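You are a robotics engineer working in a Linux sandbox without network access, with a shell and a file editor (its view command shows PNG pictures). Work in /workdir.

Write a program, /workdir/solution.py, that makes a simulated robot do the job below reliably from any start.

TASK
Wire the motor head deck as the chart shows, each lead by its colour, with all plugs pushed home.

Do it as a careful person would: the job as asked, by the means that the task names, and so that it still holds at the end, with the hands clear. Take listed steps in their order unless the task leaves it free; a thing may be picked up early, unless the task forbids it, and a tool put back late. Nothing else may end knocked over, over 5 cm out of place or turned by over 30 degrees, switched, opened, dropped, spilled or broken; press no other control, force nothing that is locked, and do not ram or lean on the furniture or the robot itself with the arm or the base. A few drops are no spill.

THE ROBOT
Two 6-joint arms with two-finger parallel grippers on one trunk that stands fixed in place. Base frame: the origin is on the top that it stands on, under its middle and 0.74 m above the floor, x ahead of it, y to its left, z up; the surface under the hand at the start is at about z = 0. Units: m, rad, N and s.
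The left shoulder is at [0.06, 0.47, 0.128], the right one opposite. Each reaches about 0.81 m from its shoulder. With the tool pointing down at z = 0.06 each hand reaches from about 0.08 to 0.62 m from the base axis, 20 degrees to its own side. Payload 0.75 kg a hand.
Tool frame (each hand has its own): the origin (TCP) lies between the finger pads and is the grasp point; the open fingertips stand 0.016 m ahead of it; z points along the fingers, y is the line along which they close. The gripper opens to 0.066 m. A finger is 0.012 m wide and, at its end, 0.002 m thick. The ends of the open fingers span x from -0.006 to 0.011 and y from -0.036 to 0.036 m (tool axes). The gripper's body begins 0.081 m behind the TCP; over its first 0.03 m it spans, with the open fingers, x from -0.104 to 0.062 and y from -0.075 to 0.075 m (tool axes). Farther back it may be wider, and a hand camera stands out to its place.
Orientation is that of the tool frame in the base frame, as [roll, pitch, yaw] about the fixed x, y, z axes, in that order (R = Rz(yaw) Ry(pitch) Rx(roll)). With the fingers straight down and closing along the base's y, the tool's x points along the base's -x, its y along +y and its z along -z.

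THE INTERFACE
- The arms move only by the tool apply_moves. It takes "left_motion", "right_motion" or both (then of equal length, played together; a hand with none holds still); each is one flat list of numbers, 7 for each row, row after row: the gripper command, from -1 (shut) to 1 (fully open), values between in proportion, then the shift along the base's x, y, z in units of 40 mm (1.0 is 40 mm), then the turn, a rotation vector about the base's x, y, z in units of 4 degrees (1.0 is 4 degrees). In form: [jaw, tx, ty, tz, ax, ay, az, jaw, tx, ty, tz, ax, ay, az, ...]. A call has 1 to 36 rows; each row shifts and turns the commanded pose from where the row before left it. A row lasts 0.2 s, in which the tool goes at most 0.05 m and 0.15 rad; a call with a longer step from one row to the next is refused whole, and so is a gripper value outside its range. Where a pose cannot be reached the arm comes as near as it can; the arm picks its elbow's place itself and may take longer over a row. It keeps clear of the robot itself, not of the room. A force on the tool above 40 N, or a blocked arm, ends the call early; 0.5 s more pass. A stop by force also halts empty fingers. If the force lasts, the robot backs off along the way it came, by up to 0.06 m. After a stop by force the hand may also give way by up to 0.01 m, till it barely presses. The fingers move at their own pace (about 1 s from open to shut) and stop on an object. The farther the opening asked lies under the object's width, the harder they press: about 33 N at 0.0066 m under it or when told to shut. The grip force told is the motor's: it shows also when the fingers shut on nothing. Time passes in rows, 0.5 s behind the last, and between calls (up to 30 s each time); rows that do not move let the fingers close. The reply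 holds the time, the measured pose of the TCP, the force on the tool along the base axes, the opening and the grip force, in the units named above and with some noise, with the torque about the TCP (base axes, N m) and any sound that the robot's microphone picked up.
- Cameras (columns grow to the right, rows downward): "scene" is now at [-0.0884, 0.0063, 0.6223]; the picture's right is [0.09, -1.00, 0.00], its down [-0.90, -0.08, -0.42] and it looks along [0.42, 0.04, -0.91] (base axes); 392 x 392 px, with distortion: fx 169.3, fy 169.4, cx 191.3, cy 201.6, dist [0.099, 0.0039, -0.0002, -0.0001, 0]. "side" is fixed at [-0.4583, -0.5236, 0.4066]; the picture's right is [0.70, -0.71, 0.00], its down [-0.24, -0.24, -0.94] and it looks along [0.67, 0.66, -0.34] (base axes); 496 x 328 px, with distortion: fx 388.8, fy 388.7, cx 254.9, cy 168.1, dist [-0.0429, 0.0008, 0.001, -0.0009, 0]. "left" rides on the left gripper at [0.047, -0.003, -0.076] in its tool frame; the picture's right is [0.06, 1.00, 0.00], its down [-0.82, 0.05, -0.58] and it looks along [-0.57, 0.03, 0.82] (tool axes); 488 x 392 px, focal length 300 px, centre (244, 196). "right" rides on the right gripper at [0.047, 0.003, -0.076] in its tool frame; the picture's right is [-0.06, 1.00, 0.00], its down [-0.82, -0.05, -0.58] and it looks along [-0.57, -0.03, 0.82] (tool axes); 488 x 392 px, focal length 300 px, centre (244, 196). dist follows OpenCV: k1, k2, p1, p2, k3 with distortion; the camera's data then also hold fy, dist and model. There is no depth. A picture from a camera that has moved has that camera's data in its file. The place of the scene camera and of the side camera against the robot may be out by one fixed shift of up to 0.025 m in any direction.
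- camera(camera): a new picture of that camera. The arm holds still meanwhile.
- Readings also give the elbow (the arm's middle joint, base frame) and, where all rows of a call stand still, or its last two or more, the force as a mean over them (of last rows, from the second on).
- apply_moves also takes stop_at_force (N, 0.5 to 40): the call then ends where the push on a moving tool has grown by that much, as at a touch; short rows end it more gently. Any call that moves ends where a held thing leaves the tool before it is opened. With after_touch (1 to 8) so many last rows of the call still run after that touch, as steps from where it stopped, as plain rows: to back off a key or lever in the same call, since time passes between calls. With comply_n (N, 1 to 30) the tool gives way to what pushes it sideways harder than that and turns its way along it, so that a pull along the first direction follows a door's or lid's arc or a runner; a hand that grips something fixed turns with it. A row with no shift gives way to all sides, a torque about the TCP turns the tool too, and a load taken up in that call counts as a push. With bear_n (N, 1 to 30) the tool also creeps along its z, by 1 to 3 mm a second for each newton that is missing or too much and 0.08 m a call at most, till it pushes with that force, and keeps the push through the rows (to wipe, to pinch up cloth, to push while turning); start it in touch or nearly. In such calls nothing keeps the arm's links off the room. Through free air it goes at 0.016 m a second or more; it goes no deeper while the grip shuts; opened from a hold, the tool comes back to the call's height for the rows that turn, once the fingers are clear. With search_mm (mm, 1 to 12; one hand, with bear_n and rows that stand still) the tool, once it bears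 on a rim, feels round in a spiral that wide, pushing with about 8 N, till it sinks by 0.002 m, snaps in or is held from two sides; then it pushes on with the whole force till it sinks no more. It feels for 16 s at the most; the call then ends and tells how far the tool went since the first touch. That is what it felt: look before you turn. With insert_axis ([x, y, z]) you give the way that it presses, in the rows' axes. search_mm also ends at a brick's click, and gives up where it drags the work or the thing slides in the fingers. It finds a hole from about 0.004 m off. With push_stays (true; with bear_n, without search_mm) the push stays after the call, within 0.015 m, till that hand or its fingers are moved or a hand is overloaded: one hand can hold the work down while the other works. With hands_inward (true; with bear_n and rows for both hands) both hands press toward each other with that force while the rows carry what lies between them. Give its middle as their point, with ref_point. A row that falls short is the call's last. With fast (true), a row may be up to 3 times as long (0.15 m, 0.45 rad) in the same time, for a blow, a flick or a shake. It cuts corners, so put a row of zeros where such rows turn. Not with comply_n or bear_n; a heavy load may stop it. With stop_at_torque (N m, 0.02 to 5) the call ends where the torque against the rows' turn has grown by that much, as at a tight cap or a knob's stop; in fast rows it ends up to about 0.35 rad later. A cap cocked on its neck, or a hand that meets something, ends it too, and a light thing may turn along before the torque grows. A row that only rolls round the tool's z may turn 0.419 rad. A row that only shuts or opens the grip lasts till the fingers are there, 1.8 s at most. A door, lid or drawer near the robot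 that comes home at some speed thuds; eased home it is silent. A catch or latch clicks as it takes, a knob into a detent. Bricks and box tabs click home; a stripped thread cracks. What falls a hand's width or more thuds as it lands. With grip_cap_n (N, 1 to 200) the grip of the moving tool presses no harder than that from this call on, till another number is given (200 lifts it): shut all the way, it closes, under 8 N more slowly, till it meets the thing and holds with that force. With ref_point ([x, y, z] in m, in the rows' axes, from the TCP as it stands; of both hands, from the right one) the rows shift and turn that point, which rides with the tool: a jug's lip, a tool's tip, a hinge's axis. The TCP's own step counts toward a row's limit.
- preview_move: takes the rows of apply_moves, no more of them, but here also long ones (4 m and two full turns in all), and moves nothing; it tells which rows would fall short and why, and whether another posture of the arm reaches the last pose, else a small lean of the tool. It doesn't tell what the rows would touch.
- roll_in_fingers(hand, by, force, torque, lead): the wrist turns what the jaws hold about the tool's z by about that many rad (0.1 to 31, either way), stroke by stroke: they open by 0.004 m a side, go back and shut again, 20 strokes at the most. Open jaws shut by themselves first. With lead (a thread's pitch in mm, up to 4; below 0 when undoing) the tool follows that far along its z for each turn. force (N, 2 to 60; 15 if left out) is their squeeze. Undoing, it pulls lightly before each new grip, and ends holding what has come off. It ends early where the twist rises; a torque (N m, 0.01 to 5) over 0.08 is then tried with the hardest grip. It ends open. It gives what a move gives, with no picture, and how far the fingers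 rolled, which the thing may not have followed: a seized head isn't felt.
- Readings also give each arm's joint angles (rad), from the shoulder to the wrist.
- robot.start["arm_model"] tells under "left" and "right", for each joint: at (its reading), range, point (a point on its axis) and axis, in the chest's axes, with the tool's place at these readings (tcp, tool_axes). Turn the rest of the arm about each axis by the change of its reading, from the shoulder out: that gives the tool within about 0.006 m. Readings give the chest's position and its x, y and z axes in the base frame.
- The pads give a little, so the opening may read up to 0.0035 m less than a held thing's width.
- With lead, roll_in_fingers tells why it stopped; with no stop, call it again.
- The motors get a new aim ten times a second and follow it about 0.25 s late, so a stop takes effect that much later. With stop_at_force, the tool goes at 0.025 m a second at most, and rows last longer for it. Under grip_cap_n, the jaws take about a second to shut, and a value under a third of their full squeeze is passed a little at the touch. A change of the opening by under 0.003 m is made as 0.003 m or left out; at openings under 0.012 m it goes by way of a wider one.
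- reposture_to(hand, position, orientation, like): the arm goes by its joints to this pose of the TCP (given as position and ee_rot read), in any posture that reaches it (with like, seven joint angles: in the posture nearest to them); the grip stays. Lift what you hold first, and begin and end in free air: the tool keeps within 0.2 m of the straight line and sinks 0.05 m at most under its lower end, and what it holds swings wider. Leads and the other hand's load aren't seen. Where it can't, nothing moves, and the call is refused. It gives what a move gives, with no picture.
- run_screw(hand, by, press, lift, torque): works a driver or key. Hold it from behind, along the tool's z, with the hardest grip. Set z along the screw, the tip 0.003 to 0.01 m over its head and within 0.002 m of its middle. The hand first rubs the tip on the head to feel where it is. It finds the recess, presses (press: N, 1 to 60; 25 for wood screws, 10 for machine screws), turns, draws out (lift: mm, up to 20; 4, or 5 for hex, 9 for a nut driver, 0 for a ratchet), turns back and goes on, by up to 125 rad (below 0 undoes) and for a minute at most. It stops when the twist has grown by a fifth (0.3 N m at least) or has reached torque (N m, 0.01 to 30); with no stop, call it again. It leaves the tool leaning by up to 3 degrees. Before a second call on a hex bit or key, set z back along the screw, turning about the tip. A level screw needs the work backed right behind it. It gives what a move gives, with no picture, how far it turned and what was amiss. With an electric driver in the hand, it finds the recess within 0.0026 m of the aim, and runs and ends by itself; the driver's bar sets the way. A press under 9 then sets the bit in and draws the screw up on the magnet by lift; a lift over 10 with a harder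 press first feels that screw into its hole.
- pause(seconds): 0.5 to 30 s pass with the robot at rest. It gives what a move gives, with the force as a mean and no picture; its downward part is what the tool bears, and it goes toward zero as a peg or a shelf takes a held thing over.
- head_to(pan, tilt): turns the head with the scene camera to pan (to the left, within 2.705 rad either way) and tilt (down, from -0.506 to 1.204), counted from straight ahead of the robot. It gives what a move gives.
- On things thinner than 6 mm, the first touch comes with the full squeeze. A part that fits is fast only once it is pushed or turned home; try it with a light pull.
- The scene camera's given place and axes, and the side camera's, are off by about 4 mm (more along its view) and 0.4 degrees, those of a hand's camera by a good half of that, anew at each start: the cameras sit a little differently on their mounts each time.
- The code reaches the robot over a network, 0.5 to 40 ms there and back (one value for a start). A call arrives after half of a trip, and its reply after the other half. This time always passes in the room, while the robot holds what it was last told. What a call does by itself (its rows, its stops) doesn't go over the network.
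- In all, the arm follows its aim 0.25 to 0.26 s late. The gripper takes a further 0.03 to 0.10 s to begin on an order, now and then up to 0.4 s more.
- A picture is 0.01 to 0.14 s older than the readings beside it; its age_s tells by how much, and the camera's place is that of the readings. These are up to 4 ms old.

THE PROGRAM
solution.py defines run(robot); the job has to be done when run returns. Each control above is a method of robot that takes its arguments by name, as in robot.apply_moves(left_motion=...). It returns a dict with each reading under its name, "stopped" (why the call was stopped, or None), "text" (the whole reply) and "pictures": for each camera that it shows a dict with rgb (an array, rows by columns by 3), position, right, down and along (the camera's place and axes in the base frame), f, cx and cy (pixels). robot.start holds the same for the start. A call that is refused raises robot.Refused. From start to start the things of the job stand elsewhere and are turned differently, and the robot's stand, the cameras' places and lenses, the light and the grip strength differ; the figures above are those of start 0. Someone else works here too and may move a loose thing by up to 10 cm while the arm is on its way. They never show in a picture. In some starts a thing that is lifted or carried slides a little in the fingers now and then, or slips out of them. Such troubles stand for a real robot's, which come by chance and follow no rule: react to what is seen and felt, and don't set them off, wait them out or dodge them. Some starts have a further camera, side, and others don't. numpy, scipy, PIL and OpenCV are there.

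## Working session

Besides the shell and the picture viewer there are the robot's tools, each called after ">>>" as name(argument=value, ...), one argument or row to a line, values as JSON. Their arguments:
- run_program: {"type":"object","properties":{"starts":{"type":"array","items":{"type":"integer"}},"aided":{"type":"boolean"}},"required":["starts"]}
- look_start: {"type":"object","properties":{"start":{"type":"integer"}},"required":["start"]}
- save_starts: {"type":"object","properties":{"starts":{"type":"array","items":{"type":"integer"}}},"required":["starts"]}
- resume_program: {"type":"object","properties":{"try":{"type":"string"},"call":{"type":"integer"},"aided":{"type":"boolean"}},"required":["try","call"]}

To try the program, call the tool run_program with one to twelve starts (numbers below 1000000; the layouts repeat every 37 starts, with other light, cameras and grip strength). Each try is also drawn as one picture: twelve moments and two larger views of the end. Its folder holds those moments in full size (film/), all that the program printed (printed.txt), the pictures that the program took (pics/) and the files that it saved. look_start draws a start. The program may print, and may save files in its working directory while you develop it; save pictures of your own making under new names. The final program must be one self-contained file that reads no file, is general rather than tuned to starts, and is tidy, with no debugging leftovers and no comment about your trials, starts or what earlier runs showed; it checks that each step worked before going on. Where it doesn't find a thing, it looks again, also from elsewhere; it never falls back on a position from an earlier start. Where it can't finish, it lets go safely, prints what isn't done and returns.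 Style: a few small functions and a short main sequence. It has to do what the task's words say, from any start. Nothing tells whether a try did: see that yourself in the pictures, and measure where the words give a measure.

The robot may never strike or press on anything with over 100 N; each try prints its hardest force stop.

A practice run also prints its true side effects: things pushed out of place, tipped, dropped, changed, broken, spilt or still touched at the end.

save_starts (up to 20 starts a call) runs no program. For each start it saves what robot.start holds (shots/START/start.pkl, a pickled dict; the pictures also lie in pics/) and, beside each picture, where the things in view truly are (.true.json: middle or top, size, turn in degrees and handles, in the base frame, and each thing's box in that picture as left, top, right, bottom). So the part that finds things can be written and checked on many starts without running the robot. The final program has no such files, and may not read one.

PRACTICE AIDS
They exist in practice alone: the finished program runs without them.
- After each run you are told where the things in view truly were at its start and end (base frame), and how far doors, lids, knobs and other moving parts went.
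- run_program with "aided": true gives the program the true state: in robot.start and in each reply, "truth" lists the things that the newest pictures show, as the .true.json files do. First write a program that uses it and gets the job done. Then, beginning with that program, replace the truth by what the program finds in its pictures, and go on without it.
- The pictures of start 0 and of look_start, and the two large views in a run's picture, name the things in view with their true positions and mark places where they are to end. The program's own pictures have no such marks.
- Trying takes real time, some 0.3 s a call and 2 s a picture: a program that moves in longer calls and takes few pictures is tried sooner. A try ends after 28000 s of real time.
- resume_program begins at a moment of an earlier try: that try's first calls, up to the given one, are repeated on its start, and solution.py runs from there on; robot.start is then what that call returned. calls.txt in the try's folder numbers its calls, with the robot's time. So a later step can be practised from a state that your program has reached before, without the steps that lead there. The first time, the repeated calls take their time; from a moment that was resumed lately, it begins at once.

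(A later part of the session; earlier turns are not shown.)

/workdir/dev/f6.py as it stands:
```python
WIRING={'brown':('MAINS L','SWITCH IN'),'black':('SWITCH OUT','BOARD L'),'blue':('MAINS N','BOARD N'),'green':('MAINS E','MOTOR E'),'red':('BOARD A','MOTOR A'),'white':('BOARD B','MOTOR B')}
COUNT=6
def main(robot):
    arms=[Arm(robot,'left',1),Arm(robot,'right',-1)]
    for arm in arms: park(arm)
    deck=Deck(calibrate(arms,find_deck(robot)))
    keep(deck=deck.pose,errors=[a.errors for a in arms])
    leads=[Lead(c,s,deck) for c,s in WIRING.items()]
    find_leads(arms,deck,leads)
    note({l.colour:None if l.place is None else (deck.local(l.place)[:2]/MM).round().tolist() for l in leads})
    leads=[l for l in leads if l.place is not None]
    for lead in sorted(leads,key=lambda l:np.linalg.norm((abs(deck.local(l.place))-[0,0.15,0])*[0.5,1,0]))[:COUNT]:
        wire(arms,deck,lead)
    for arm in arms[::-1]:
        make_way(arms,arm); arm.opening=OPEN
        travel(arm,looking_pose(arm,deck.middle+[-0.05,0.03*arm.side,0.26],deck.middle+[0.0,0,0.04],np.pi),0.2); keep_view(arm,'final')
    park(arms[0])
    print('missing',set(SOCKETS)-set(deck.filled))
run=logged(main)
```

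View /workdir/tmp/a.png

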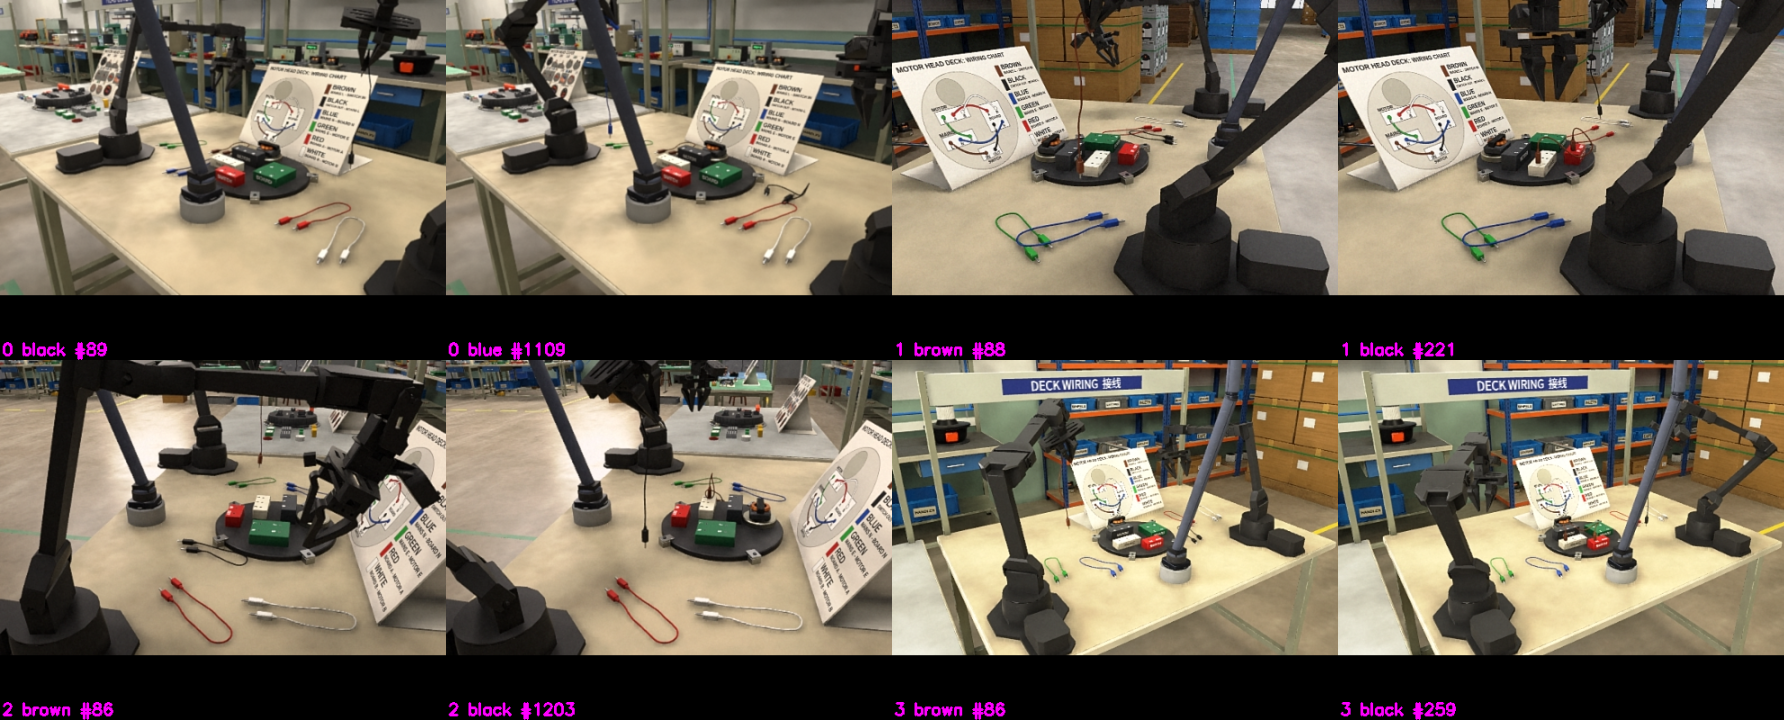

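View /workdir/runs/021_start1/film.png

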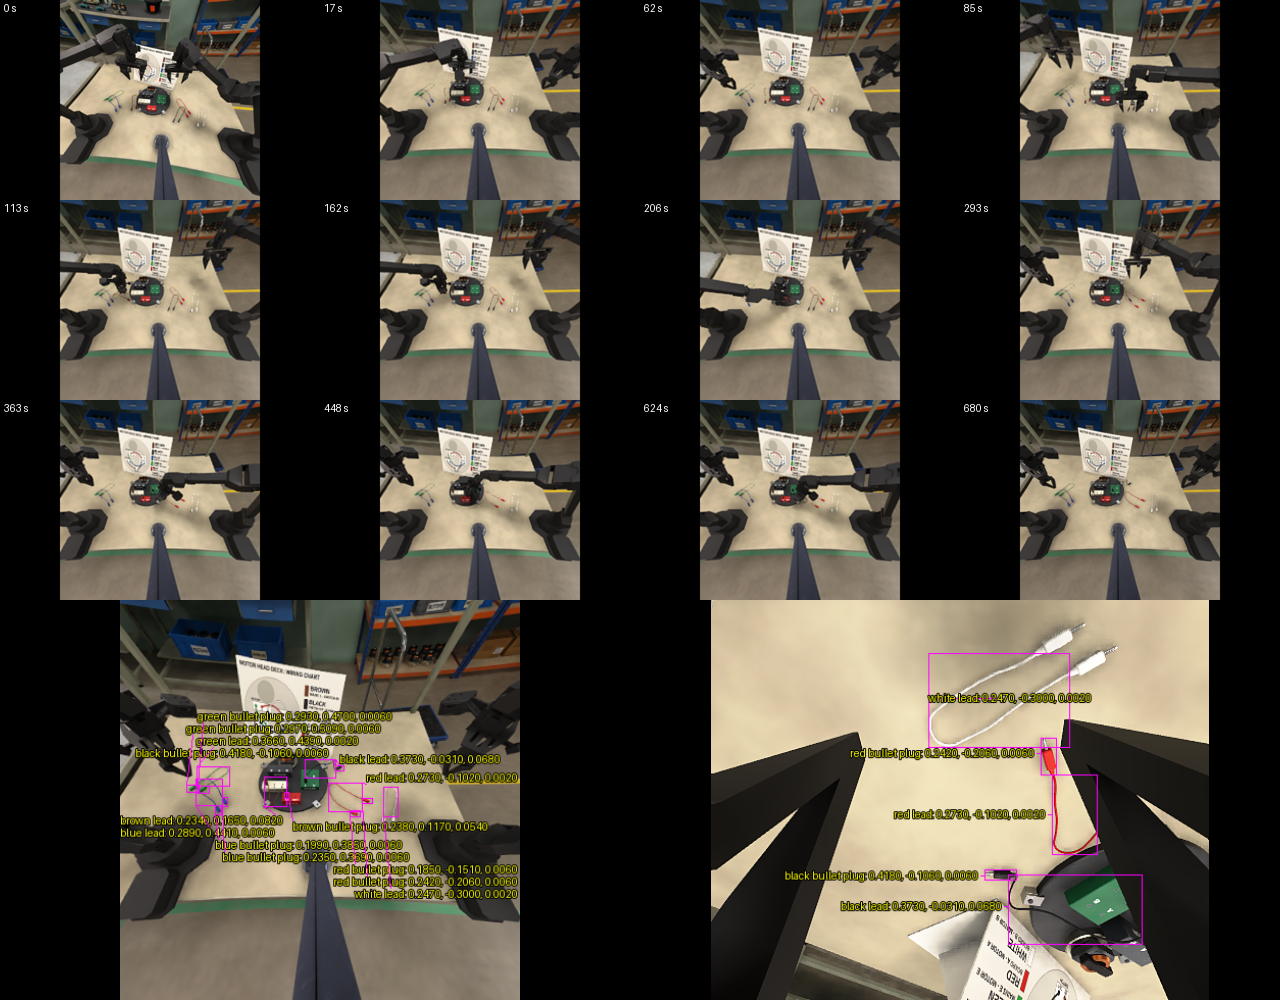

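```bash
cd /workdir && ls && wc -l src/*.py dev/f6.py dev/log.py && cat build.sh && cat src/a_kin.py src/b_arm.py
```

```text
__pycache__
build.sh
dev
mont.py
pics
runs
shots
solution.py
src
src_v1
src_v2
start0
tmp
   92 src/a_kin.py
  150 src/b_arm.py
  159 src/c_deck.py
   69 src/d_cal.py
   63 src/d_room.py
  148 src/e_see.py
  203 src/f_pick.py
  216 src/g_plug.py
   19 dev/f6.py
   52 dev/log.py
 1171 total
#!/bin/bash
# build.sh extra files...: core modules + extras -> solution.py
cd /workdir; cat src/[a-y]_*.py "$@" > solution.py; python3 -m py_compile solution.py
"""Wires the motor head deck as its chart shows."""
import itertools

import cv2
import numpy as np
from scipy.optimize import least_squares
from scipy.spatial.transform import Rotation

X, Y, Z = np.eye(3)
MM = 0.001
DEG = np.pi / 180


# ---------------------------------------------------------------- frames and kinematics

def turn(vector):
    return cv2.Rodrigues(np.array(vector, float))[0]


def turn_of(matrix):
    return Rotation.from_matrix(matrix).as_rotvec()


def frame(axes=np.eye(3), origin=(0, 0, 0)):
    pose = np.eye(4)
    pose[:3, :3], pose[:3, 3] = axes, origin
    return pose


def carry(pose, points):
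    return np.asarray(points) @ pose[:3, :3].T + pose[:3, 3]


def shifted(pose, by):
    return frame(pose[:3, :3], pose[:3, 3] + by)


def step_between(start, end):
    return np.r_[end[:3, 3] - start[:3, 3], turn_of(end[:3, :3] @ start[:3, :3].T)]


def unit(vector):
    return np.asarray(vector, float) / np.linalg.norm(vector)


def bearing(vector):
    return np.arctan2(vector[1], vector[0])


def level(angle):
    return np.array([np.cos(angle), np.sin(angle), 0])


def heading_of(pose):
    return bearing(pose[:, 0])


def hand_pose(heading, lean, place, point=(0, 0, 0)):
    """Fingers down and tipped by lean toward the camera's side, which faces heading; the tool's point is at place."""
    axes = turn(heading * Z) @ np.diag([1, -1, -1]) @ turn(lean * Y)
    return frame(axes, place - axes @ point)


SHOULDER = np.array([0.06, 0.47, 0.128])
LINKS = np.array([[0, 0, 0], [0.05955, 0, 0.3], [0.2, 0, 0], [0.1, 0, 0], [0.1047, 0, 0], [0.095, 0, 0]])
FLANGE = turn(np.pi / 2 * Y)
LOWEST = np.array([-3.0, -1.78, 0.6, -1.5, 0.35, -3.05])
HIGHEST = np.array([3.0, 1.2, 3.0, 1.5, 2.17, 3.05])


def chain(q, side):
    """The tool's pose and its Jacobian at the joint angles q."""
    axes, place, screws = np.eye(3), SHOULDER * [1, side, 1], []
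    for axis, angle, link in zip((-side * Z, Y, Y, -side * X, Y, -side * X), q - [0, 0, np.pi / 2, 0, 0, 0], LINKS):
        screws.append((axes @ axis, place))
        axes = axes @ turn(axis * angle)
        place = place + axes @ link
    spin, pivot = np.transpose(screws, (1, 0, 2))
    return frame(axes @ FLANGE, place), np.c_[np.cross(spin, place - pivot), spin].T


def joints_for(pose, side):
    """Joint angles for a pose of the tool, with the forearm the right way up."""
    wrist = carry(pose, -LINKS[4:, 0].sum() * Z) - SHOULDER * [1, side, 1]
    upper, fore, span = np.linalg.norm(LINKS[1]), LINKS[2:4, 0].sum(), np.linalg.norm(wrist)
    swing, rise = np.arctan2(wrist[1], wrist[0]), np.arcsin(wrist[2] / span)
    shoulder = np.arctan2(LINKS[1, 2], LINKS[1, 0]) - rise - np.arccos(min(1, (upper**2 + span**2 - fore**2) / (2 * upper * span)))
    pitch = np.arccos(min(1, (fore**2 + span**2 - upper**2) / (2 * fore * span))) - rise
    m = (turn(swing * Z) @ turn(pitch * Y)).T @ pose[:3, :3] @ FLANGE.T
    s = 1 if m[2, 0] < 0 else -1
    return np.array([-side * swing, shoulder, pitch - shoulder + np.pi / 2, -side * np.arctan2(s * m[1, 0], -s * m[2, 0]),
                     s * np.arccos(np.clip(m[0, 0], -1, 1)), -side * np.arctan2(s * m[0, 1], s * m[0, 2])])


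# ---------------------------------------------------------------- cameras and arms

OPEN, ROW = 0.066, np.repeat([0.04, 4 * DEG], 3)


class Trouble(Exception):
    """A step did not do what it should."""


class View:
    """A picture with the pose and the lens of its camera."""

    def __init__(self, picture, before=np.eye(4), after=np.eye(4)):
        self.rgb = np.asarray(picture["rgb"])
        u, _, v = np.linalg.svd(np.c_[picture["right"], picture["down"], picture["along"]])
        self.given = frame(u @ v, picture["position"])
        self.pose = before @ self.given @ after
        self.focal, self.centre = picture["f"], np.array([picture["cx"], picture["cy"]]) - 0.5
        self.lens = np.array(picture.get("dist", np.zeros(5)), float)

    def project(self, points, pose=None):
        pose = self.pose if pose is None else pose
        seen = (points - pose[:3, 3]) @ pose[:3, :3]
        return seen[..., :2] / np.maximum(seen[..., 2:], MM) * self.focal + self.centre

    def on_level(self, pixels, height):
        flat = (np.array(pixels, float) - self.centre) / self.focal
        rays = cv2.undistortPoints(flat.reshape(-1, 1, 2), np.eye(3), self.lens)[:, 0]
        rays = np.c_[rays, np.ones(len(rays))] @ self.pose[:3, :3].T
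        return self.pose[:3, 3] + rays * (height - self.pose[2, 3]) / np.minimum(rays[:, 2:], -1e-3)


class Arm:
    """One arm, driven in true poses: its readings are corrected by the calibration in self.errors."""
    STIFFNESS = np.array([150, 200, 210, 60, 100, 10])
    STICTION = np.array([5, 9, 8, 3.5, 3, 5]) * 1e-3
    SLACK = np.array([1.2, 1.5, 1.5, 2.5, 2.5, 10]) * 1e-3
    WEIGHT, WEIGHT_AT = 7.5 * Z, -0.144 * Z

    def __init__(self, robot, name, side):
        self.robot, self.name, self.side = robot, name, side
        self.shoulder = SHOULDER * [1, side, 1]
        self.errors, self.drag, self.heard = np.zeros(12), np.zeros(6), ""
        self.read(robot.start)
        self.command, self.opening = self.reading, self.width
        self.nominal_mount = np.linalg.inv(self.reading) @ View(robot.start["pictures"][name]).pose
        self.retrim()

    def read(self, reply):
        self.reading = frame(Rotation.from_euler("xyz", reply[self.name + "_ee_rot"]).as_matrix(), reply[self.name + "_position"])
        self.width, self.force = reply[self.name + "_gripper_width"], np.array(reply[self.name + "_ft_force"])
        self.heard += reply.get("heard", "")
        rounded = np.delete(reply[self.name + "_joint angles"], 2)
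        pose, jacobian = chain(rounded, self.side)
        self.q = rounded + np.clip(np.linalg.lstsq(jacobian, step_between(pose, self.reading))[0], -0.001, 0.001)

    def tool(self, q=None, errors=None):
        return chain((self.q if q is None else q) + (self.errors if errors is None else errors)[:6], self.side)[0]

    def mount(self):
        return self.nominal_mount @ frame(turn(self.errors[6:9]), self.errors[9:])

    def joints(self, pose):
        return joints_for(pose, self.side) - self.errors[:6]

    def reaches(self, pose):
        q = self.joints(pose)
        return np.all((q > LOWEST) & (q < HIGHEST))

    def clears_itself(self, *poses):
        commands = [self.command, *(self.lead(self.joints(shifted(pose, 0.004 * unit(self.shoulder - pose[:3, 3])))) for pose in poses)]
        rows = [np.r_[-0.3, step_between(*pair) / ROW] for pair in zip(commands, commands[1:])]
        return "body" not in self.robot.preview_move(**{self.name + "_motion": np.ravel(rows).tolist()})["text"]

    def look(self):
        reply = self.robot.camera(camera=self.name)
        view = View(reply["pictures"][self.name], self.tool() @ np.linalg.inv(chain(self.q, self.side)[0]), np.linalg.inv(self.nominal_mount) @ self.mount())
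        view.q = self.q
        view.tool, view.mount = self.tool(), self.mount()  # dev
        return view

    def play(self, commands=(), rest=0, **options):
        """Commands these poses one after the other, then rests; tells whether nothing stopped it."""
        jaw, rows = np.clip(self.opening / 0.033 - 1, -1, 1), []
        for command in commands:
            step = step_between(self.command, command)
            count = int(max(np.linalg.norm(step[:3]) / 0.049, np.linalg.norm(step[3:]) / 0.148)) + 1
            rows += [np.r_[jaw, step / count / ROW]] * count
            self.command = command
        rows += [np.r_[jaw, np.zeros(6)]] * rest
        for first in range(0, len(rows), 36):
            reply = self.robot.apply_moves(**{self.name + "_motion": np.ravel(rows[first:first + 36]).tolist()}, **options)
            self.read(reply)
            if reply["stopped"] or "out of reach" in reply["text"] or "bear_n" in options:
                self.command, self.drag = self.reading, np.zeros(6)
                self.retrim()
                return False
        return True

    def lead(self, q, push=np.zeros(3), point=np.zeros(3)):
        """The pose at which the soft joints must aim to stand at q against weight, friction and a push at the tool's point."""
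        pose, jacobian = chain(q + self.errors[:6], self.side)
        load = sum(np.r_[force, np.cross(pose[:3, :3] @ at, force)] for force, at in ((self.WEIGHT, self.WEIGHT_AT), (push, point)))
        return chain(q + jacobian.T @ load / self.STIFFNESS + self.drag * self.STICTION, self.side)[0]

    def retrim(self):
        """Takes note of how far the command lies from what the arm, in free air, should need."""
        pose = self.lead(self.q)
        self.trim = pose[:3, :3].T @ self.command[:3, :3], self.command[:3, 3] - pose[:3, 3]

    def way(self, poses, step):
        """Joint angles along straight ways of the tool through these poses."""
        way = [self.q]
        for pose in poses:
            q, goal = way[-1], self.joints(pose)
            start, end = (chain(angles, self.side)[0][:3, 3] for angles in (q, goal))
            count = int(max(np.linalg.norm(end - start) / step, np.abs(goal - q).max() / 0.13)) + 1
            for part in np.arange(1, count + 1) / count:
                way.append(joints_for(frame(chain(q + (goal - q) * part, self.side)[0][:3, :3], start + (end - start) * part), self.side))
        return way

    def follow(self, way, *push, **options):
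        commands = []
        for before, q in zip(way, way[1:]):
            self.drag = np.clip(self.drag + (q - before) / 0.001, -1, 1)
            commands.append(shifted(self.lead(q, *push) @ frame(self.trim[0]), self.trim[1]))
        return self.play(commands, **options)

    def press(self, poses, force, point, step=0.03, **options):
        """Goes through the poses in touch with something, pushing with that force at the tool's point."""
        return self.follow(self.way(poses, step), force, point, **options)

    def move(self, *poses, step=0.035, way=None):
        if not self.follow(way or self.way(poses, step)):
            raise Trouble(f"the {self.name} arm was stopped on its way")
        self.retrim()

    def settle(self, pose, point, within=MM, tries=3):
        """Moves in free air till the tool's point is that near its place."""
        self.move(pose, step=0.02)
        goal = self.joints(pose)
        for _ in range(tries):
            if np.linalg.norm(carry(self.tool(), point) - carry(pose, point)) > within:
                self.move(way=[self.q, np.where(abs(goal - self.q) > self.SLACK, goal, self.q)])

    def grip(self, opening, rest=1):
        self.opening = opening
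        self.play(rest=rest)
```

```bash
cd /workdir && cat src/c_deck.py src/d_cal.py src/d_room.py
```

```text
# ---------------------------------------------------------------- the deck

DISC_RADIUS, DISC_TOP = 0.148, 0.0142
BLOCKS = {"MAINS": np.array([[-60.4, 22.9, 0], [-22.9, 121.7, 40.3]]) * MM,
          "MOTOR": np.array([[11.2, 6.4, 0], [49.2, 106.4, 54.3]]) * MM,
          "SWITCH": np.array([[-120.3, -35.1, 0], [-82.9, 36.3, 44.4]]) * MM,
          "BOARD": np.array([[-51.9, -109.0, 0], [35.2, -33.8, 40.4]]) * MM}
MOTOR_BODY = np.array([[45, -5, 0], [120, 70, 70]]) * MM
SOCKETS = {f"{block} {name}": np.r_[BLOCKS[block][:, :2].mean(0) + np.array([x, y]) * MM, BLOCKS[block][1, 2]]
           for block, name, x, y in [("MAINS", "L", 0, 32), ("MAINS", "N", 0, 0), ("MAINS", "E", 0, -32),
                                     ("MOTOR", "E", 0, 32), ("MOTOR", "A", 0, 0), ("MOTOR", "B", 0, -32),
                                     ("SWITCH", "IN", 0, 17), ("SWITCH", "OUT", 0, -17), ("BOARD", "A", 23, 17),
                                     ("BOARD", "B", 23, -17), ("BOARD", "L", -23, 17), ("BOARD", "N", -23, -17)]}
CORNERS = np.array([[x, y, top] for (x0, y0, _), (x1, y1, top) in BLOCKS.values() for x, y in ((x0, y0), (x1, y1))])
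OPEN_FINGERS = [np.array([(0, 158), (140, 116), (156, 120), (160, 166), (80, 392), (0, 392)]),
                np.array([(488, 158), (346, 116), (330, 120), (326, 166), (400, 392), (488, 392)])]
RED, GREEN, LIGHT, DARK, RING = range(5)


def sample(image, pixels, how=cv2.INTER_LINEAR):
    return cv2.remap(image, pixels[..., 0].astype("f4"), pixels[..., 1].astype("f4"), how, borderValue=0)


def deck_edges():
    """Points on the deck's edges, each with its direction, its kind of contrast and the normals of its two faces."""
    edges = []
    for block, kind in (("SWITCH", RED), ("BOARD", GREEN), ("MAINS", LIGHT)):
        (x0, y0, _), (x1, y1, top) = BLOCKS[block]
        corners, normals = np.array([(x0, y0, 0), (x1, y0, 0), (x1, y1, 0), (x0, y1, 0)]), [-Y, X, Y, -X]
        for i in range(4):
            a, b, high, low = corners[i], corners[(i + 1) % 4], top * Z, DISC_TOP * Z
            for start, end, face, count in ((a + high, b + high, Z, 12), (b + low, a + low, -Z, 6), (b + high, b + low, normals[(i + 1) % 4], 4)):
                edges += [(start + (end - start) * (k + 0.5) / count, end - start, kind, face, normals[i]) for k in range(count)]
    edges += [(level(a) * DISC_RADIUS + DISC_TOP * Z, level(a + np.pi / 2), DARK, Z, level(a)) for a in np.arange(90) * 4 * DEG]
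    for name, place in SOCKETS.items():
        radius, kind = (2.2 * MM, DARK) if name.startswith("MAINS") else (2.6 * MM, RING)
        edges += [(place + level(a) * radius, level(a + np.pi / 2), kind, Z, -Z) for a in np.arange(8) * 45 * DEG]
    points, along, kinds, face, other = map(np.array, zip(*edges))
    return points, along / np.linalg.norm(along, axis=1)[:, None], kinds, face, other


EDGES = deck_edges()


def hidden(points, eye):
    """Which points of the deck its blocks hide from the eye."""
    covered = np.zeros(len(points), bool)
    for low, high in [*BLOCKS.values(), MOTOR_BODY]:
        a, b = (low + MM - points) / (eye - points + 1e-9), (high - MM - points) / (eye - points + 1e-9)
        covered |= np.maximum(np.minimum(a, b).max(1), 0) < np.maximum(a, b).min(1)
    return covered


def outline(view, camera):
    """The deck's outline points that this camera pose (deck axes) shows: points, kinds, pixels and inward normals."""
    points, along, kinds, face, other = EDGES
    to_eye = camera[:3, 3] - points
    front = (face * to_eye).sum(1) > 0
    keep = (front != ((other * to_eye).sum(1) > 0)) & (to_eye @ camera[:3, 2] < -0.03) & ~hidden(points, camera[:3, 3])
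    pixels = view.project(points[keep], camera)
    tangent = view.project((points + along * MM)[keep], camera) - pixels
    tangent *= np.where(front[keep], 1, -1)[:, None] / (np.linalg.norm(tangent, axis=1)[:, None] + 1e-9)
    return points[keep], kinds[keep], pixels, tangent[:, ::-1] * [1, -1]


def contrasts(rgb):
    r, g, b = cv2.split(rgb.astype("f4"))
    light = np.log((r + g + b) / 3 + 25)
    return [2 * (r - g) / (r + g + 40), 3 * (g - r) / (r + g + 40), 0.8 * light, -0.8 * light, 1.5 * light]


def free_part(view, fingers=OPEN_FINGERS):
    free = cv2.fillPoly(np.ones(view.rgb.shape[:2], "f4"), fingers, 0)
    return cv2.erode(free, np.ones((5, 5)), borderValue=0)


def nudged(pose, step):
    return frame(turn(step[:3]) @ pose[:3, :3], pose[:3, 3] + step[3:])


def coarse_cameras(view, camera, layers, free):
    """Camera poses near the given one, at which the deck's outline lies best on the picture's edges."""
    slopes = [[cv2.Sobel(cv2.GaussianBlur(layer, (0, 0), 2.5), -1, *way, scale=1.5) * free for way in ((1, 0), (0, 1))] for layer in layers[:RING]]
    shifts, found = np.array(list(itertools.product(range(-48, 49, 4), repeat=2))), []
    for roll, ahead in itertools.product(np.arange(-6, 7, 3) * DEG, (-0.01, 0, 0.01)):
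        trial = camera @ frame(turn(roll * Z), ahead * Z)
        _, kinds, pixels, normals = outline(view, trial)
        score = np.zeros(len(shifts))
        for kind in set(kinds) - {RING}:
            at, normal = pixels[kinds == kind, None] + shifts, normals[kinds == kind]
            score += np.tanh(sample(slopes[kind][0], at) * normal[:, :1] + sample(slopes[kind][1], at) * normal[:, 1:]).sum(0)
        right, down = shifts[score.argmax()] / 330
        found.append((score.max(), trial @ frame(turn([down, -right, 0]))))
    return [pose for _, pose in sorted(found, key=lambda item: -item[0])[:3]]


def edge_offsets(layers, free, kinds, pixels, normals, spread):
    """How far along its normal each outline point finds its edge, and how clearly."""
    steps = np.arange(-3 * spread - 2, 3 * spread + 2.1, 0.5)
    at = pixels[:, None] + steps[:, None] * normals[:, None]
    strength = np.zeros(at.shape[:2])
    for kind in set(kinds):
        line = sample(layers[kind], at[kinds == kind])
        if kind != RING:
            strength[kinds == kind, 2:-2] = line[:, 4:] - line[:, :-4]
        elif spread <= 2:
            strength[kinds == kind, 3:-3] = line[:, 3:-3] - np.maximum(line[:, 6:], line[:, :-6])
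    strength = (np.maximum(strength, 0) * sample(free, at, cv2.INTER_NEAREST)) ** 4
    weight = strength / (0.15**4 + strength.max(1, keepdims=True)) * np.exp(-0.5 * (steps / spread) ** 2)
    total = weight.sum(1) + 1e-9
    return weight @ steps / total, total / (total + 0.5)


def fit_camera(view, camera, layers, free, doubt, spreads=(6, 4, 4, 3, 2, 2, 1.5, 1.5, 1, 1, 1)):
    """Pulls the camera's pose till the deck's outline lies on the edges; also gives how many points agree."""
    moved = np.zeros(6)
    for spread in spreads:
        points, kinds, pixels, normals = outline(view, camera)
        offsets, clear = edge_offsets(layers, free, kinds, pixels, normals, spread)
        slope = np.array([((view.project(points, nudged(camera, d)) - pixels) * normals).sum(1) for d in np.eye(6) * 1e-5]).T / 1e-5
        weight = 2 * clear / (spread**2 + (1.5 * offsets) ** 2)
        step = np.linalg.solve(slope.T * weight @ slope + np.diag(doubt**-2), slope.T * weight @ offsets - moved / doubt**2)
        camera, moved = nudged(camera, step), moved + step
    return (clear / (1 + 2 * offsets**2)).sum(), camera


def track_deck(view, deck):
    """The camera's pose in the deck's axes, from an open hand's picture, and how many outline points agree."""
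    layers, free = contrasts(view.rgb), free_part(view)
    sharp = [cv2.GaussianBlur(layer, (0, 0), 0.7) for layer in layers]
    starts = coarse_cameras(view, np.linalg.inv(deck) @ view.pose, layers, free)
    return max((fit_camera(view, start, sharp, free, np.repeat([0.07, 0.012], 3)) for start in starts), key=lambda fit: fit[0])


def patches(view, mask):
    """Middle and area, on the level of the blocks' tops, of each solid patch of the mask."""
    size = 2 * int(0.005 * view.focal / view.pose[2, 3] + 0.5) + 1
    mask = cv2.morphologyEx(cv2.morphologyEx(mask.astype("u1"), cv2.MORPH_OPEN, np.ones((2, 2))), cv2.MORPH_CLOSE, np.ones((3, 3)))
    found = []
    for contour in cv2.findContours(cv2.morphologyEx(mask, cv2.MORPH_OPEN, np.ones((size, size))), cv2.RETR_EXTERNAL, cv2.CHAIN_APPROX_NONE)[0]:
        moments = cv2.moments(cv2.convexHull(view.on_level(contour[:, 0], 0.035)[:, :2].astype("f4")))
        if moments["m00"] > 5e-4:
            found.append((np.array([moments["m10"], moments["m01"], 0]) / moments["m00"], moments["m00"]))
    return found


def rough_deck(view):
    """The deck's pose from its red and its green block, or None."""
    red, green = contrasts(cv2.GaussianBlur(view.rgb, (0, 0), 0.7))[:2]
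    switch, board = (BLOCKS[name].mean(0) * [1, 1, 0] for name in ("SWITCH", "BOARD"))
    best, deck = 12, None
    for (a, area_a), (b, area_b) in itertools.product(patches(view, red > 0.55), patches(view, (green > 0.3) & (view.rgb[..., 1] > view.rgb[..., 2]))):
        misfit = ((np.linalg.norm(b - a) - np.linalg.norm(board - switch)) / 0.01) ** 2 + (np.log([area_a / 0.0028, area_b / 0.0065]) ** 2).sum() / 0.15
        if misfit < best and np.linalg.norm(a) < 0.6:
            axes = turn((np.arctan2(*(b - a)[1::-1]) - np.arctan2(*(board - switch)[1::-1])) * Z)
            best, deck = misfit, frame(axes, (a + b) / 2 - axes @ (switch + board) / 2)
    return deck


# ---------------------------------------------------------------- calibration

def looking_pose(arm, eye, target, heading):
    """The tool's pose that points its camera from the eye at the target, drawn toward the shoulder till it is in reach."""
    for back in np.arange(0, 0.4, 0.02):
        place = eye + unit((SHOULDER * [1, arm.side, 1] - eye) * [1, 1, 0]) * back
        along = unit(target - place)
        right = unit(np.cross(along, level(heading)))
        pose = frame(np.c_[right, np.cross(along, right), along], place) @ np.linalg.inv(arm.mount())
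        if arm.reaches(pose):
            return pose
    raise Trouble("no place to look from")


def park(arm):
    arm.move(hand_pose(np.pi - arm.side * 45 * DEG, 0, np.array([0.22, 0.36 * arm.side, 0.24])))


def adjust(arms, deck, sightings):
    """Fits the arms' joint and camera errors and the deck's pose to all sightings of the deck."""
    doubt = np.r_[np.array([2, 2, 2, 4, 3, 4, 0.25, 0.25, 0.25]) * DEG, np.array([2, 2, 3]) * MM]

    def misfit(x):
        pose, rows = frame(turn(x[2] * Z), [x[0], x[1], 0]), [x[3:] / np.tile(doubt, len(arms))]
        for arm, view, camera in sightings:
            errors = x[3:].reshape(-1, 12)[arms.index(arm)]
            eye = arm.tool(view.q, errors) @ np.linalg.inv(chain(view.q, arm.side)[0]) @ view.given @ frame(turn(errors[6:9]), errors[9:])
            gap = carry(np.linalg.inv(eye) @ pose, CORNERS) - carry(np.linalg.inv(camera), CORNERS)
            rows.append((gap / [1.5 * MM, 1.5 * MM, 2 * MM]).ravel())
        return np.concatenate(rows)

    start = np.r_[deck[:2, 3], turn_of(deck[:3, :3])[2], np.ravel([arm.errors for arm in arms])]
    x = least_squares(misfit, start, loss="soft_l1", f_scale=2, x_scale=0.01, ftol=1e-4).x
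    for arm, errors in zip(arms, x[3:].reshape(-1, 12)):
        arm.errors = errors
    return frame(turn(x[2] * Z), [x[0], x[1], 0])


def find_deck(robot):
    for pan, tilt in ((0, 1.1), (0.3, 1.2), (-0.3, 1.2), (0, 0.8)):
        robot.head_to(pan=pan, tilt=tilt)
        deck = rough_deck(View(robot.camera(camera="scene")["pictures"]["scene"]))
        if deck is not None:
            return deck
    raise Trouble("the deck was not found")


def calibrate(arms, deck):
    """Each hand looks at the deck from several sides, which tells where the deck and the hands truly are."""
    sightings = []
    for arm in arms:
        seen = 0
        for swing, aside, height in ((90, 0.05, 0.3), (90, 0.17, 0.2), (135, 0.1, 0.24), (180, 0.06, 0.25), (45, 0.03, 0.24), (0, 0.13, 0.22), (-45, 0.08, 0.25), (-80, 0.08, 0.24)):
            heading, middle = np.pi - arm.side * swing * DEG, deck[:3, 3] + [-0.02, 0, 0.03]
            eye = np.maximum(middle + level(heading) * aside + height * Z, [0.1, -1, 0])
            arm.move(looking_pose(arm, eye, middle - level(heading) * 0.02, heading))
            view = arm.look()
            guesses = [deck] if seen else [deck, rough_deck(view)]
            agree, camera = max((track_deck(view, guess) for guess in guesses if guess is not None), key=lambda fit: fit[0])
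            note("calib", arm.name, round(agree), ((view.pose @ np.linalg.inv(camera))[:3, 3] - deck[:3, 3]) / MM)
            if agree > 70:
                sightings.append((arm, view, camera))
                deck, seen = adjust(arms, deck, sightings), seen + 1
        park(arm)
        if seen < 4:
            raise Trouble(f"the {arm.name} hand did not see the deck")
    return deck


# ---------------------------------------------------------------- room for the hands

PIN, BODY, CONE, THICK = np.array([14, 24, 9, 11]) * MM
CLAMPS = np.radians([60, -60, 140, -140])
HAND = np.array([[x, side * y, z] for side in (-1, 0, 1) for x, y, z in (
    (-0.104, 0.035, -0.105), (-0.104, 0.035, -0.16), (-0.06, 0.04, -0.081), (0.062, 0.04, -0.081), (0.075, 0.04, -0.11),
    (-0.03, 0.075, -0.081), (0.03, 0.075, -0.081), (0.025, 0.03, -0.045), (-0.025, 0.03, -0.045))])


class Deck:
    """The deck where it stands, and which of its sockets have been filled."""

    def __init__(self, pose):
        self.pose, self.middle, self.filled = pose, pose[:3, 3], {}
        self.sockets = {name: carry(pose, place) for name, place in SOCKETS.items()}

    def local(self, places):
        return carry(np.linalg.inv(self.pose), places)

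    def rim(self, angle, beyond=0.0):
        return carry(self.pose, level(angle) * (DISC_RADIUS + beyond))

    def covers(self, places, margin=0.0):
        """Which places lie over the disc or over one of its clamps."""
        local = self.local(places)
        over = np.hypot(local[..., 0], local[..., 1]) < DISC_RADIUS + margin
        for angle in CLAMPS:
            over |= (abs(local @ level(angle) - DISC_RADIUS) < 0.02 + margin) & (abs(local @ level(angle + np.pi / 2)) < 0.011 + margin)
        return over

    def headroom(self, pose):
        """How far the hand's body stays above the bench, the wired deck, the chart behind it and the robot's own parts."""
        places = carry(pose, HAND)
        x, y, z = self.local(places).T
        tops = [self.covers(places, 0.005) * 0.025, (abs(y) < 0.34) * np.clip(2 * (x - 0.125), 0, 0.26),
                (np.hypot(places[:, 0] + 0.14 * z, places[:, 1]) < 0.05) * 0.6,
                (np.hypot(places[:, 0] - SHOULDER[0], abs(places[:, 1]) - SHOULDER[1]) < 0.085) * 0.2]
        for (x0, y0, _), (x1, y1, top) in [*BLOCKS.values(), MOTOR_BODY]:
            tops.append(((x0 - 0.005 < x) & (x < x1 + 0.005) & (y0 - 0.005 < y) & (y < y1 + 0.005)) * (top + BODY))
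        return (z - np.max(tops, axis=0)).min()

    def suits(self, arm, *poses):
        return all(arm.reaches(pose) and self.headroom(pose) > 0.002 for pose in poses)


def rise(arm, height):
    pose = arm.tool()
    if pose[2, 3] < height - 0.003:
        arm.move(shifted(pose, (height - pose[2, 3]) * Z))


def travel(arm, pose, height):
    """Up to that height, over and down to the pose."""
    arm.move(*(shifted(end, (height - end[2, 3]) * Z) for end in (arm.tool(), pose) if end[2, 3] < height - 0.005), pose)


def make_way(arms, arm):
    for other in arms:
        if other is not arm and other.side * other.tool()[1, 3] < 0.3:
            rise(other, 0.18)
            park(other)
```

```bash
cd /workdir && cat src/e_see.py
```

```text
# ---------------------------------------------------------------- seeing the leads

PAD, GRIP = np.array([-0.001, 0, 0.01]), 0.032
# Red over green, blue over green, and green, as logarithms relative to the bench top; then the spread of each.
TINTS = {"brown": [0.38, -0.11, -0.95, 0.16, 0.16, 0.5], "black": [-0.02, 0.1, -1.55, 0.14, 0.16, 0.5],
         "blue": [-0.45, 0.8, -0.85, 0.3, 0.28, 0.7], "green": [-0.8, -0.55, -0.5, 0.3, 0.35, 0.7],
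         "red": [1.1, 0.08, -1.25, 0.3, 0.25, 0.7], "white": [-0.06, 0.22, 0.12, 0.12, 0.11, 0.35]}
BARE, ROUGHLY_BARE = [0, 0, -0.1, 0.09, 0.09, 0.45], [0, 0, 0, 0.21, 0.3, 0.8]
# Half the width along the length.
PLUG_SHAPE = [-BODY / 2 - CONE, -BODY / 2, 1e-5 - BODY / 2, BODY / 2, BODY / 2 + 1e-5], [2 * MM, 3.9 * MM, THICK / 2, THICK / 2, -MM]
CORD_SHAPE = [0], [1.8 * MM]


def tints(rgb):
    r, g, b = cv2.split(np.log(cv2.GaussianBlur(rgb.astype("f4"), (0, 0), 0.6) + 12))
    return np.dstack([r - g, b - g, g])


def bench_tint(seen):
    return np.median(seen[seen[..., 2] >= np.median(seen[..., 2])], axis=0)


def likeness(relative, tint):
    return np.exp(-0.5 * (((relative - tint[:3]) / tint[3:]) ** 2).sum(-1)).astype("f4")


def flat_grid(along, across, cell):
    x, y = np.meshgrid(np.arange(-along, along + cell / 2, cell), np.arange(-across, across + cell / 2, cell))
    return np.dstack([x, y, 0 * x])


class BenchView:
    """An open hand's picture of the bench: where the bench shows, and what lies on it."""

    def __init__(self, view, deck):
        self.view, seen = view, tints(view.rgb)
        pixels = np.indices(seen.shape[1::-1]).T.reshape(-1, 2)
        floor = view.on_level(pixels, 0)
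        x, y, _ = deck.local(floor).T
        covered = deck.covers(floor, MM) | deck.covers(view.on_level(pixels, DISC_TOP), MM)
        self.shown = free_part(view) * ~covered.reshape(seen.shape[:2])
        relative = seen - bench_tint(seen[self.shown > 0] if self.shown.any() else seen)
        self.bare = likeness(relative, BARE)
        before_chart = ((x < 0.17) | (abs(y) > 0.33)).reshape(seen.shape[:2])
        self.like = {colour: likeness(relative, tint) * self.shown * before_chart for colour, tint in TINTS.items()}
        self.middle = view.on_level([view.centre], THICK / 2)[0]

    def at(self, image, pose, along, across, cell=MM):
        return sample(image, self.view.project(carry(pose, flat_grid(along, across, cell))))

    def clutter(self, pose, along, across, but=None):
        """How much of this patch is covered, but for the lead of that colour; what the picture does not show counts a little."""
        free = self.bare if but is None else self.bare + cv2.dilate(self.like[but], np.ones((5, 5)))
        return np.where(self.at(self.shown, pose, along, across) > 0.5, self.at(free, pose, along, across) < 0.2, 0.1).mean()

    def match(self, colour, shape, length, centre, reach, headings, cell):
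        """Scores and poses of the shape wherever it fits near the centre, the best first."""
        x, y, _ = np.moveaxis(flat_grid(length, 0.012, cell), 2, 0)
        mask, found = np.clip((np.interp(x, *shape) - abs(y)) / cell + 0.5, 0, 1).astype("f4"), []
        for heading in headings:
            pose = frame(turn(heading * Z), centre)
            patch = self.at(self.like[colour], pose, reach + length, reach + 0.012, cell)
            grain = (np.indices(patch.shape).sum(0) % 2 * 0.16).astype("f4")
            scores = cv2.matchTemplate(patch + grain, mask, cv2.TM_CCOEFF_NORMED)
            peaks = (scores > 0.5) & (scores == cv2.dilate(scores, np.ones((9, 9))))
            found += [(score, pose @ frame(origin=middle)) for score, middle in zip(scores[peaks], flat_grid(reach, reach, cell)[peaks])]
        return sorted((fit for fit in found if self.at(self.shown, fit[1], 0.016, 0.008, 0.008).all()), key=lambda fit: -fit[0])

    def plugs(self, colour, centre=None, reach=0.21):
        """The score and the pose, with x toward the pin, of each plug of this colour that lies near the centre."""
        plugs = []
        for _, pose in self.match(colour, PLUG_SHAPE, 0.03, self.middle if centre is None else centre, reach, np.arange(24) * 15 * DEG, 1.5 * MM):
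            if len(plugs) < 4 and all(np.any(abs(carry(np.linalg.inv(other), pose[:3, 3])) > [0.025, 0.009, 1]) for _, other in plugs):
                headings = heading_of(pose) + np.arange(-10, 11, 2) * DEG
                plugs += self.match(colour, PLUG_SHAPE, 0.03, pose[:3, 3], 3 * MM, np.r_[headings, headings + np.pi], 0.5 * MM)[:1]
        return [plug for plug in plugs if plug[0] > 0.68]

    def cords(self, colour, centre=None, reach=0.21):
        """The same for straight stretches of its cord."""
        centre = (self.middle if centre is None else centre) * [1, 1, 0] + 2 * MM * Z
        return self.match(colour, CORD_SHAPE, 0.015, centre, reach, np.arange(24) * 15 * DEG, MM)


def see_hole(view, place):
    """How clearly the picture shows a socket's hole near this place, and where."""
    radius = np.linalg.norm(flat_grid(3 * MM, 3 * MM, 0.2 * MM), axis=2) / MM
    ring = np.interp(radius, [1.7, 2.3, 2.8, 3.1], [-1, 1, 1, 0]).astype("f4")
    patch = sample(np.log(view.rgb.min(2).astype("f4") + 30), view.project(place + flat_grid(7 * MM, 7 * MM, 0.2 * MM)))
    scores = np.nan_to_num(cv2.matchTemplate(patch, ring, cv2.TM_CCOEFF_NORMED, mask=(radius < 3).astype("f4")), posinf=0)
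    return scores.max(), place + flat_grid(4 * MM, 4 * MM, 0.2 * MM).reshape(-1, 3)[scores.argmax()]


def held_pose(slant, tilt=0.0):
    """Pose in the tool's axes of a well-gripped plug's tip, x along the plug, when it slants from the fingers toward the camera."""
    axes = turn(tilt * X) @ turn((slant - np.pi / 2) * Y) @ np.diag([1, -1, -1])
    return frame(axes, PAD + axes[:, 0] * GRIP)


def slant_of(held):
    return np.arctan2(held[0, 0], held[2, 0])


def held_outline(half):
    """Weighted points on a held plug's silhouette, measured from its tip: its right, left, upper and lower edges in the picture."""
    def line(start, end, count, weight):
        return np.c_[np.linspace(start, end, count) * MM, np.full(count, weight / count)]

    right, left = (np.r_[line((-15.5, half * s, 4), (-17.5, half * s, 4), 3, 0.4), line((-6, 1.65 * s, 0), (-2, 1.65 * s, 0), 3, 0.6),
                         line((-42, 3.2 * s, 0), (-46.3, 2.5 * s, 0), 5, 0.7)] for s in (-1, 1))
    upper = np.r_[line((-14.3, -4, 5.2), (-14.3, -2.6, 5.2), 3, 0.75), line((-14.3, 4, 5.2), (-14.3, 2.6, 5.2), 3, 0.75),
                  line((-0.3, -0.5, 1.2), (-0.3, 0.5, 1.2), 3, 1.2)]
    lower = np.r_[line((-38.3, -4.8, -3.5), (-38.3, 4.8, -3.5), 2, 0.8), line((-46.8, -2.1, -1.3), (-46.8, 2.1, -1.3), 2, 0.6)]
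    return right, left, upper, lower


def silhouette_maps(views):
    """How clearly an edge runs through each pixel with bare bench to its right, left, above and below, in the pictures that show most of it."""
    seen = np.array([tints(view.rgb) for view in views])
    bare = likeness(seen - bench_tint(seen[:, 30:115, 190:300]), ROUGHLY_BARE)
    barest = cv2.GaussianBlur(bare.transpose(1, 2, 0), (0, 0), 1).argmax(2)
    share = cv2.GaussianBlur(np.eye(len(views), dtype="f4")[barest], (0, 0), 1.5).transpose(2, 0, 1)
    smooth, maps = cv2.GaussianBlur(sum(view.rgb * part[..., None] for view, part in zip(views, share)), (0, 0), 0.7), []
    for right, down in ((1, 0), (-1, 0), (0, -1), (0, 1)):
        slope = np.linalg.norm(cv2.Sobel(smooth, -1, abs(right), abs(down), scale=0.125), axis=2)
        peak = cv2.dilate(slope, np.ones((1 + 6 * abs(down), 1 + 6 * abs(right))))
        maps.append(slope / (peak + 5) * np.roll((bare * share).sum(0), (-3 * down, -3 * right), (0, 1)))
    return maps


def see_held(views, camera, width):
    """How well a plug's silhouette fits between the fingers in these pictures, and its pose there."""
    def search(maps, near, usual, cell, reach):
        middle, axes = carry(near, -PIN * X), usual[:3, :3]
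        ray = unit(middle - camera[:3, 3])
        steps = np.stack(np.meshgrid(*(np.arange(-n, n + 1) for n in reach)), -1).reshape(-1, 3) * cell * MM
        tips, facing = middle + steps @ [unit(np.cross(Y, ray)), Y, ray] + PIN * axes[:, 0], [1, 1, np.clip(4 * ray @ axes[:, 0], -1, 1)]
        score = sum(sample(edges, views[0].project(tips[:, None] + (part[:, :3] * facing) @ axes.T, camera)) @ part[:, 3] for edges, part in zip(maps, outline))
        score -= (((tips - usual[:3, 3]) @ axes / [0.01, 0.008, 0.006] + [0.15, 0, 0]) ** 2).sum(1)
        return score.max(), frame(axes, tips[score.argmax()])

    sharp, outline = silhouette_maps(views), held_outline(5.4 if width < 0.011 else 6.4)
    soft = [cv2.GaussianBlur(edges, (0, 0), 1.3) * 1.5 for edges in sharp]
    rough = sorted((search(soft, usual, usual, (0.7, 0.7, 2), (14, 4, 4)) for usual in map(held_pose, np.arange(4, 110, 5) * DEG)), key=lambda fit: -fit[0])
    score, held = max((search(sharp, held, held_pose(slant_of(held) + more * DEG, tilt * DEG), (0.25, 0.25, 0.8), (3, 3, 3))
                       for _, held in rough[:3] for more in (-3, -1.5, 0, 1.5, 3) for tilt in (-4, -2, 0, 2, 4)), key=lambda fit: fit[0])
    return score, shifted(held, MM * unit((camera - held)[:3, 3]))
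```

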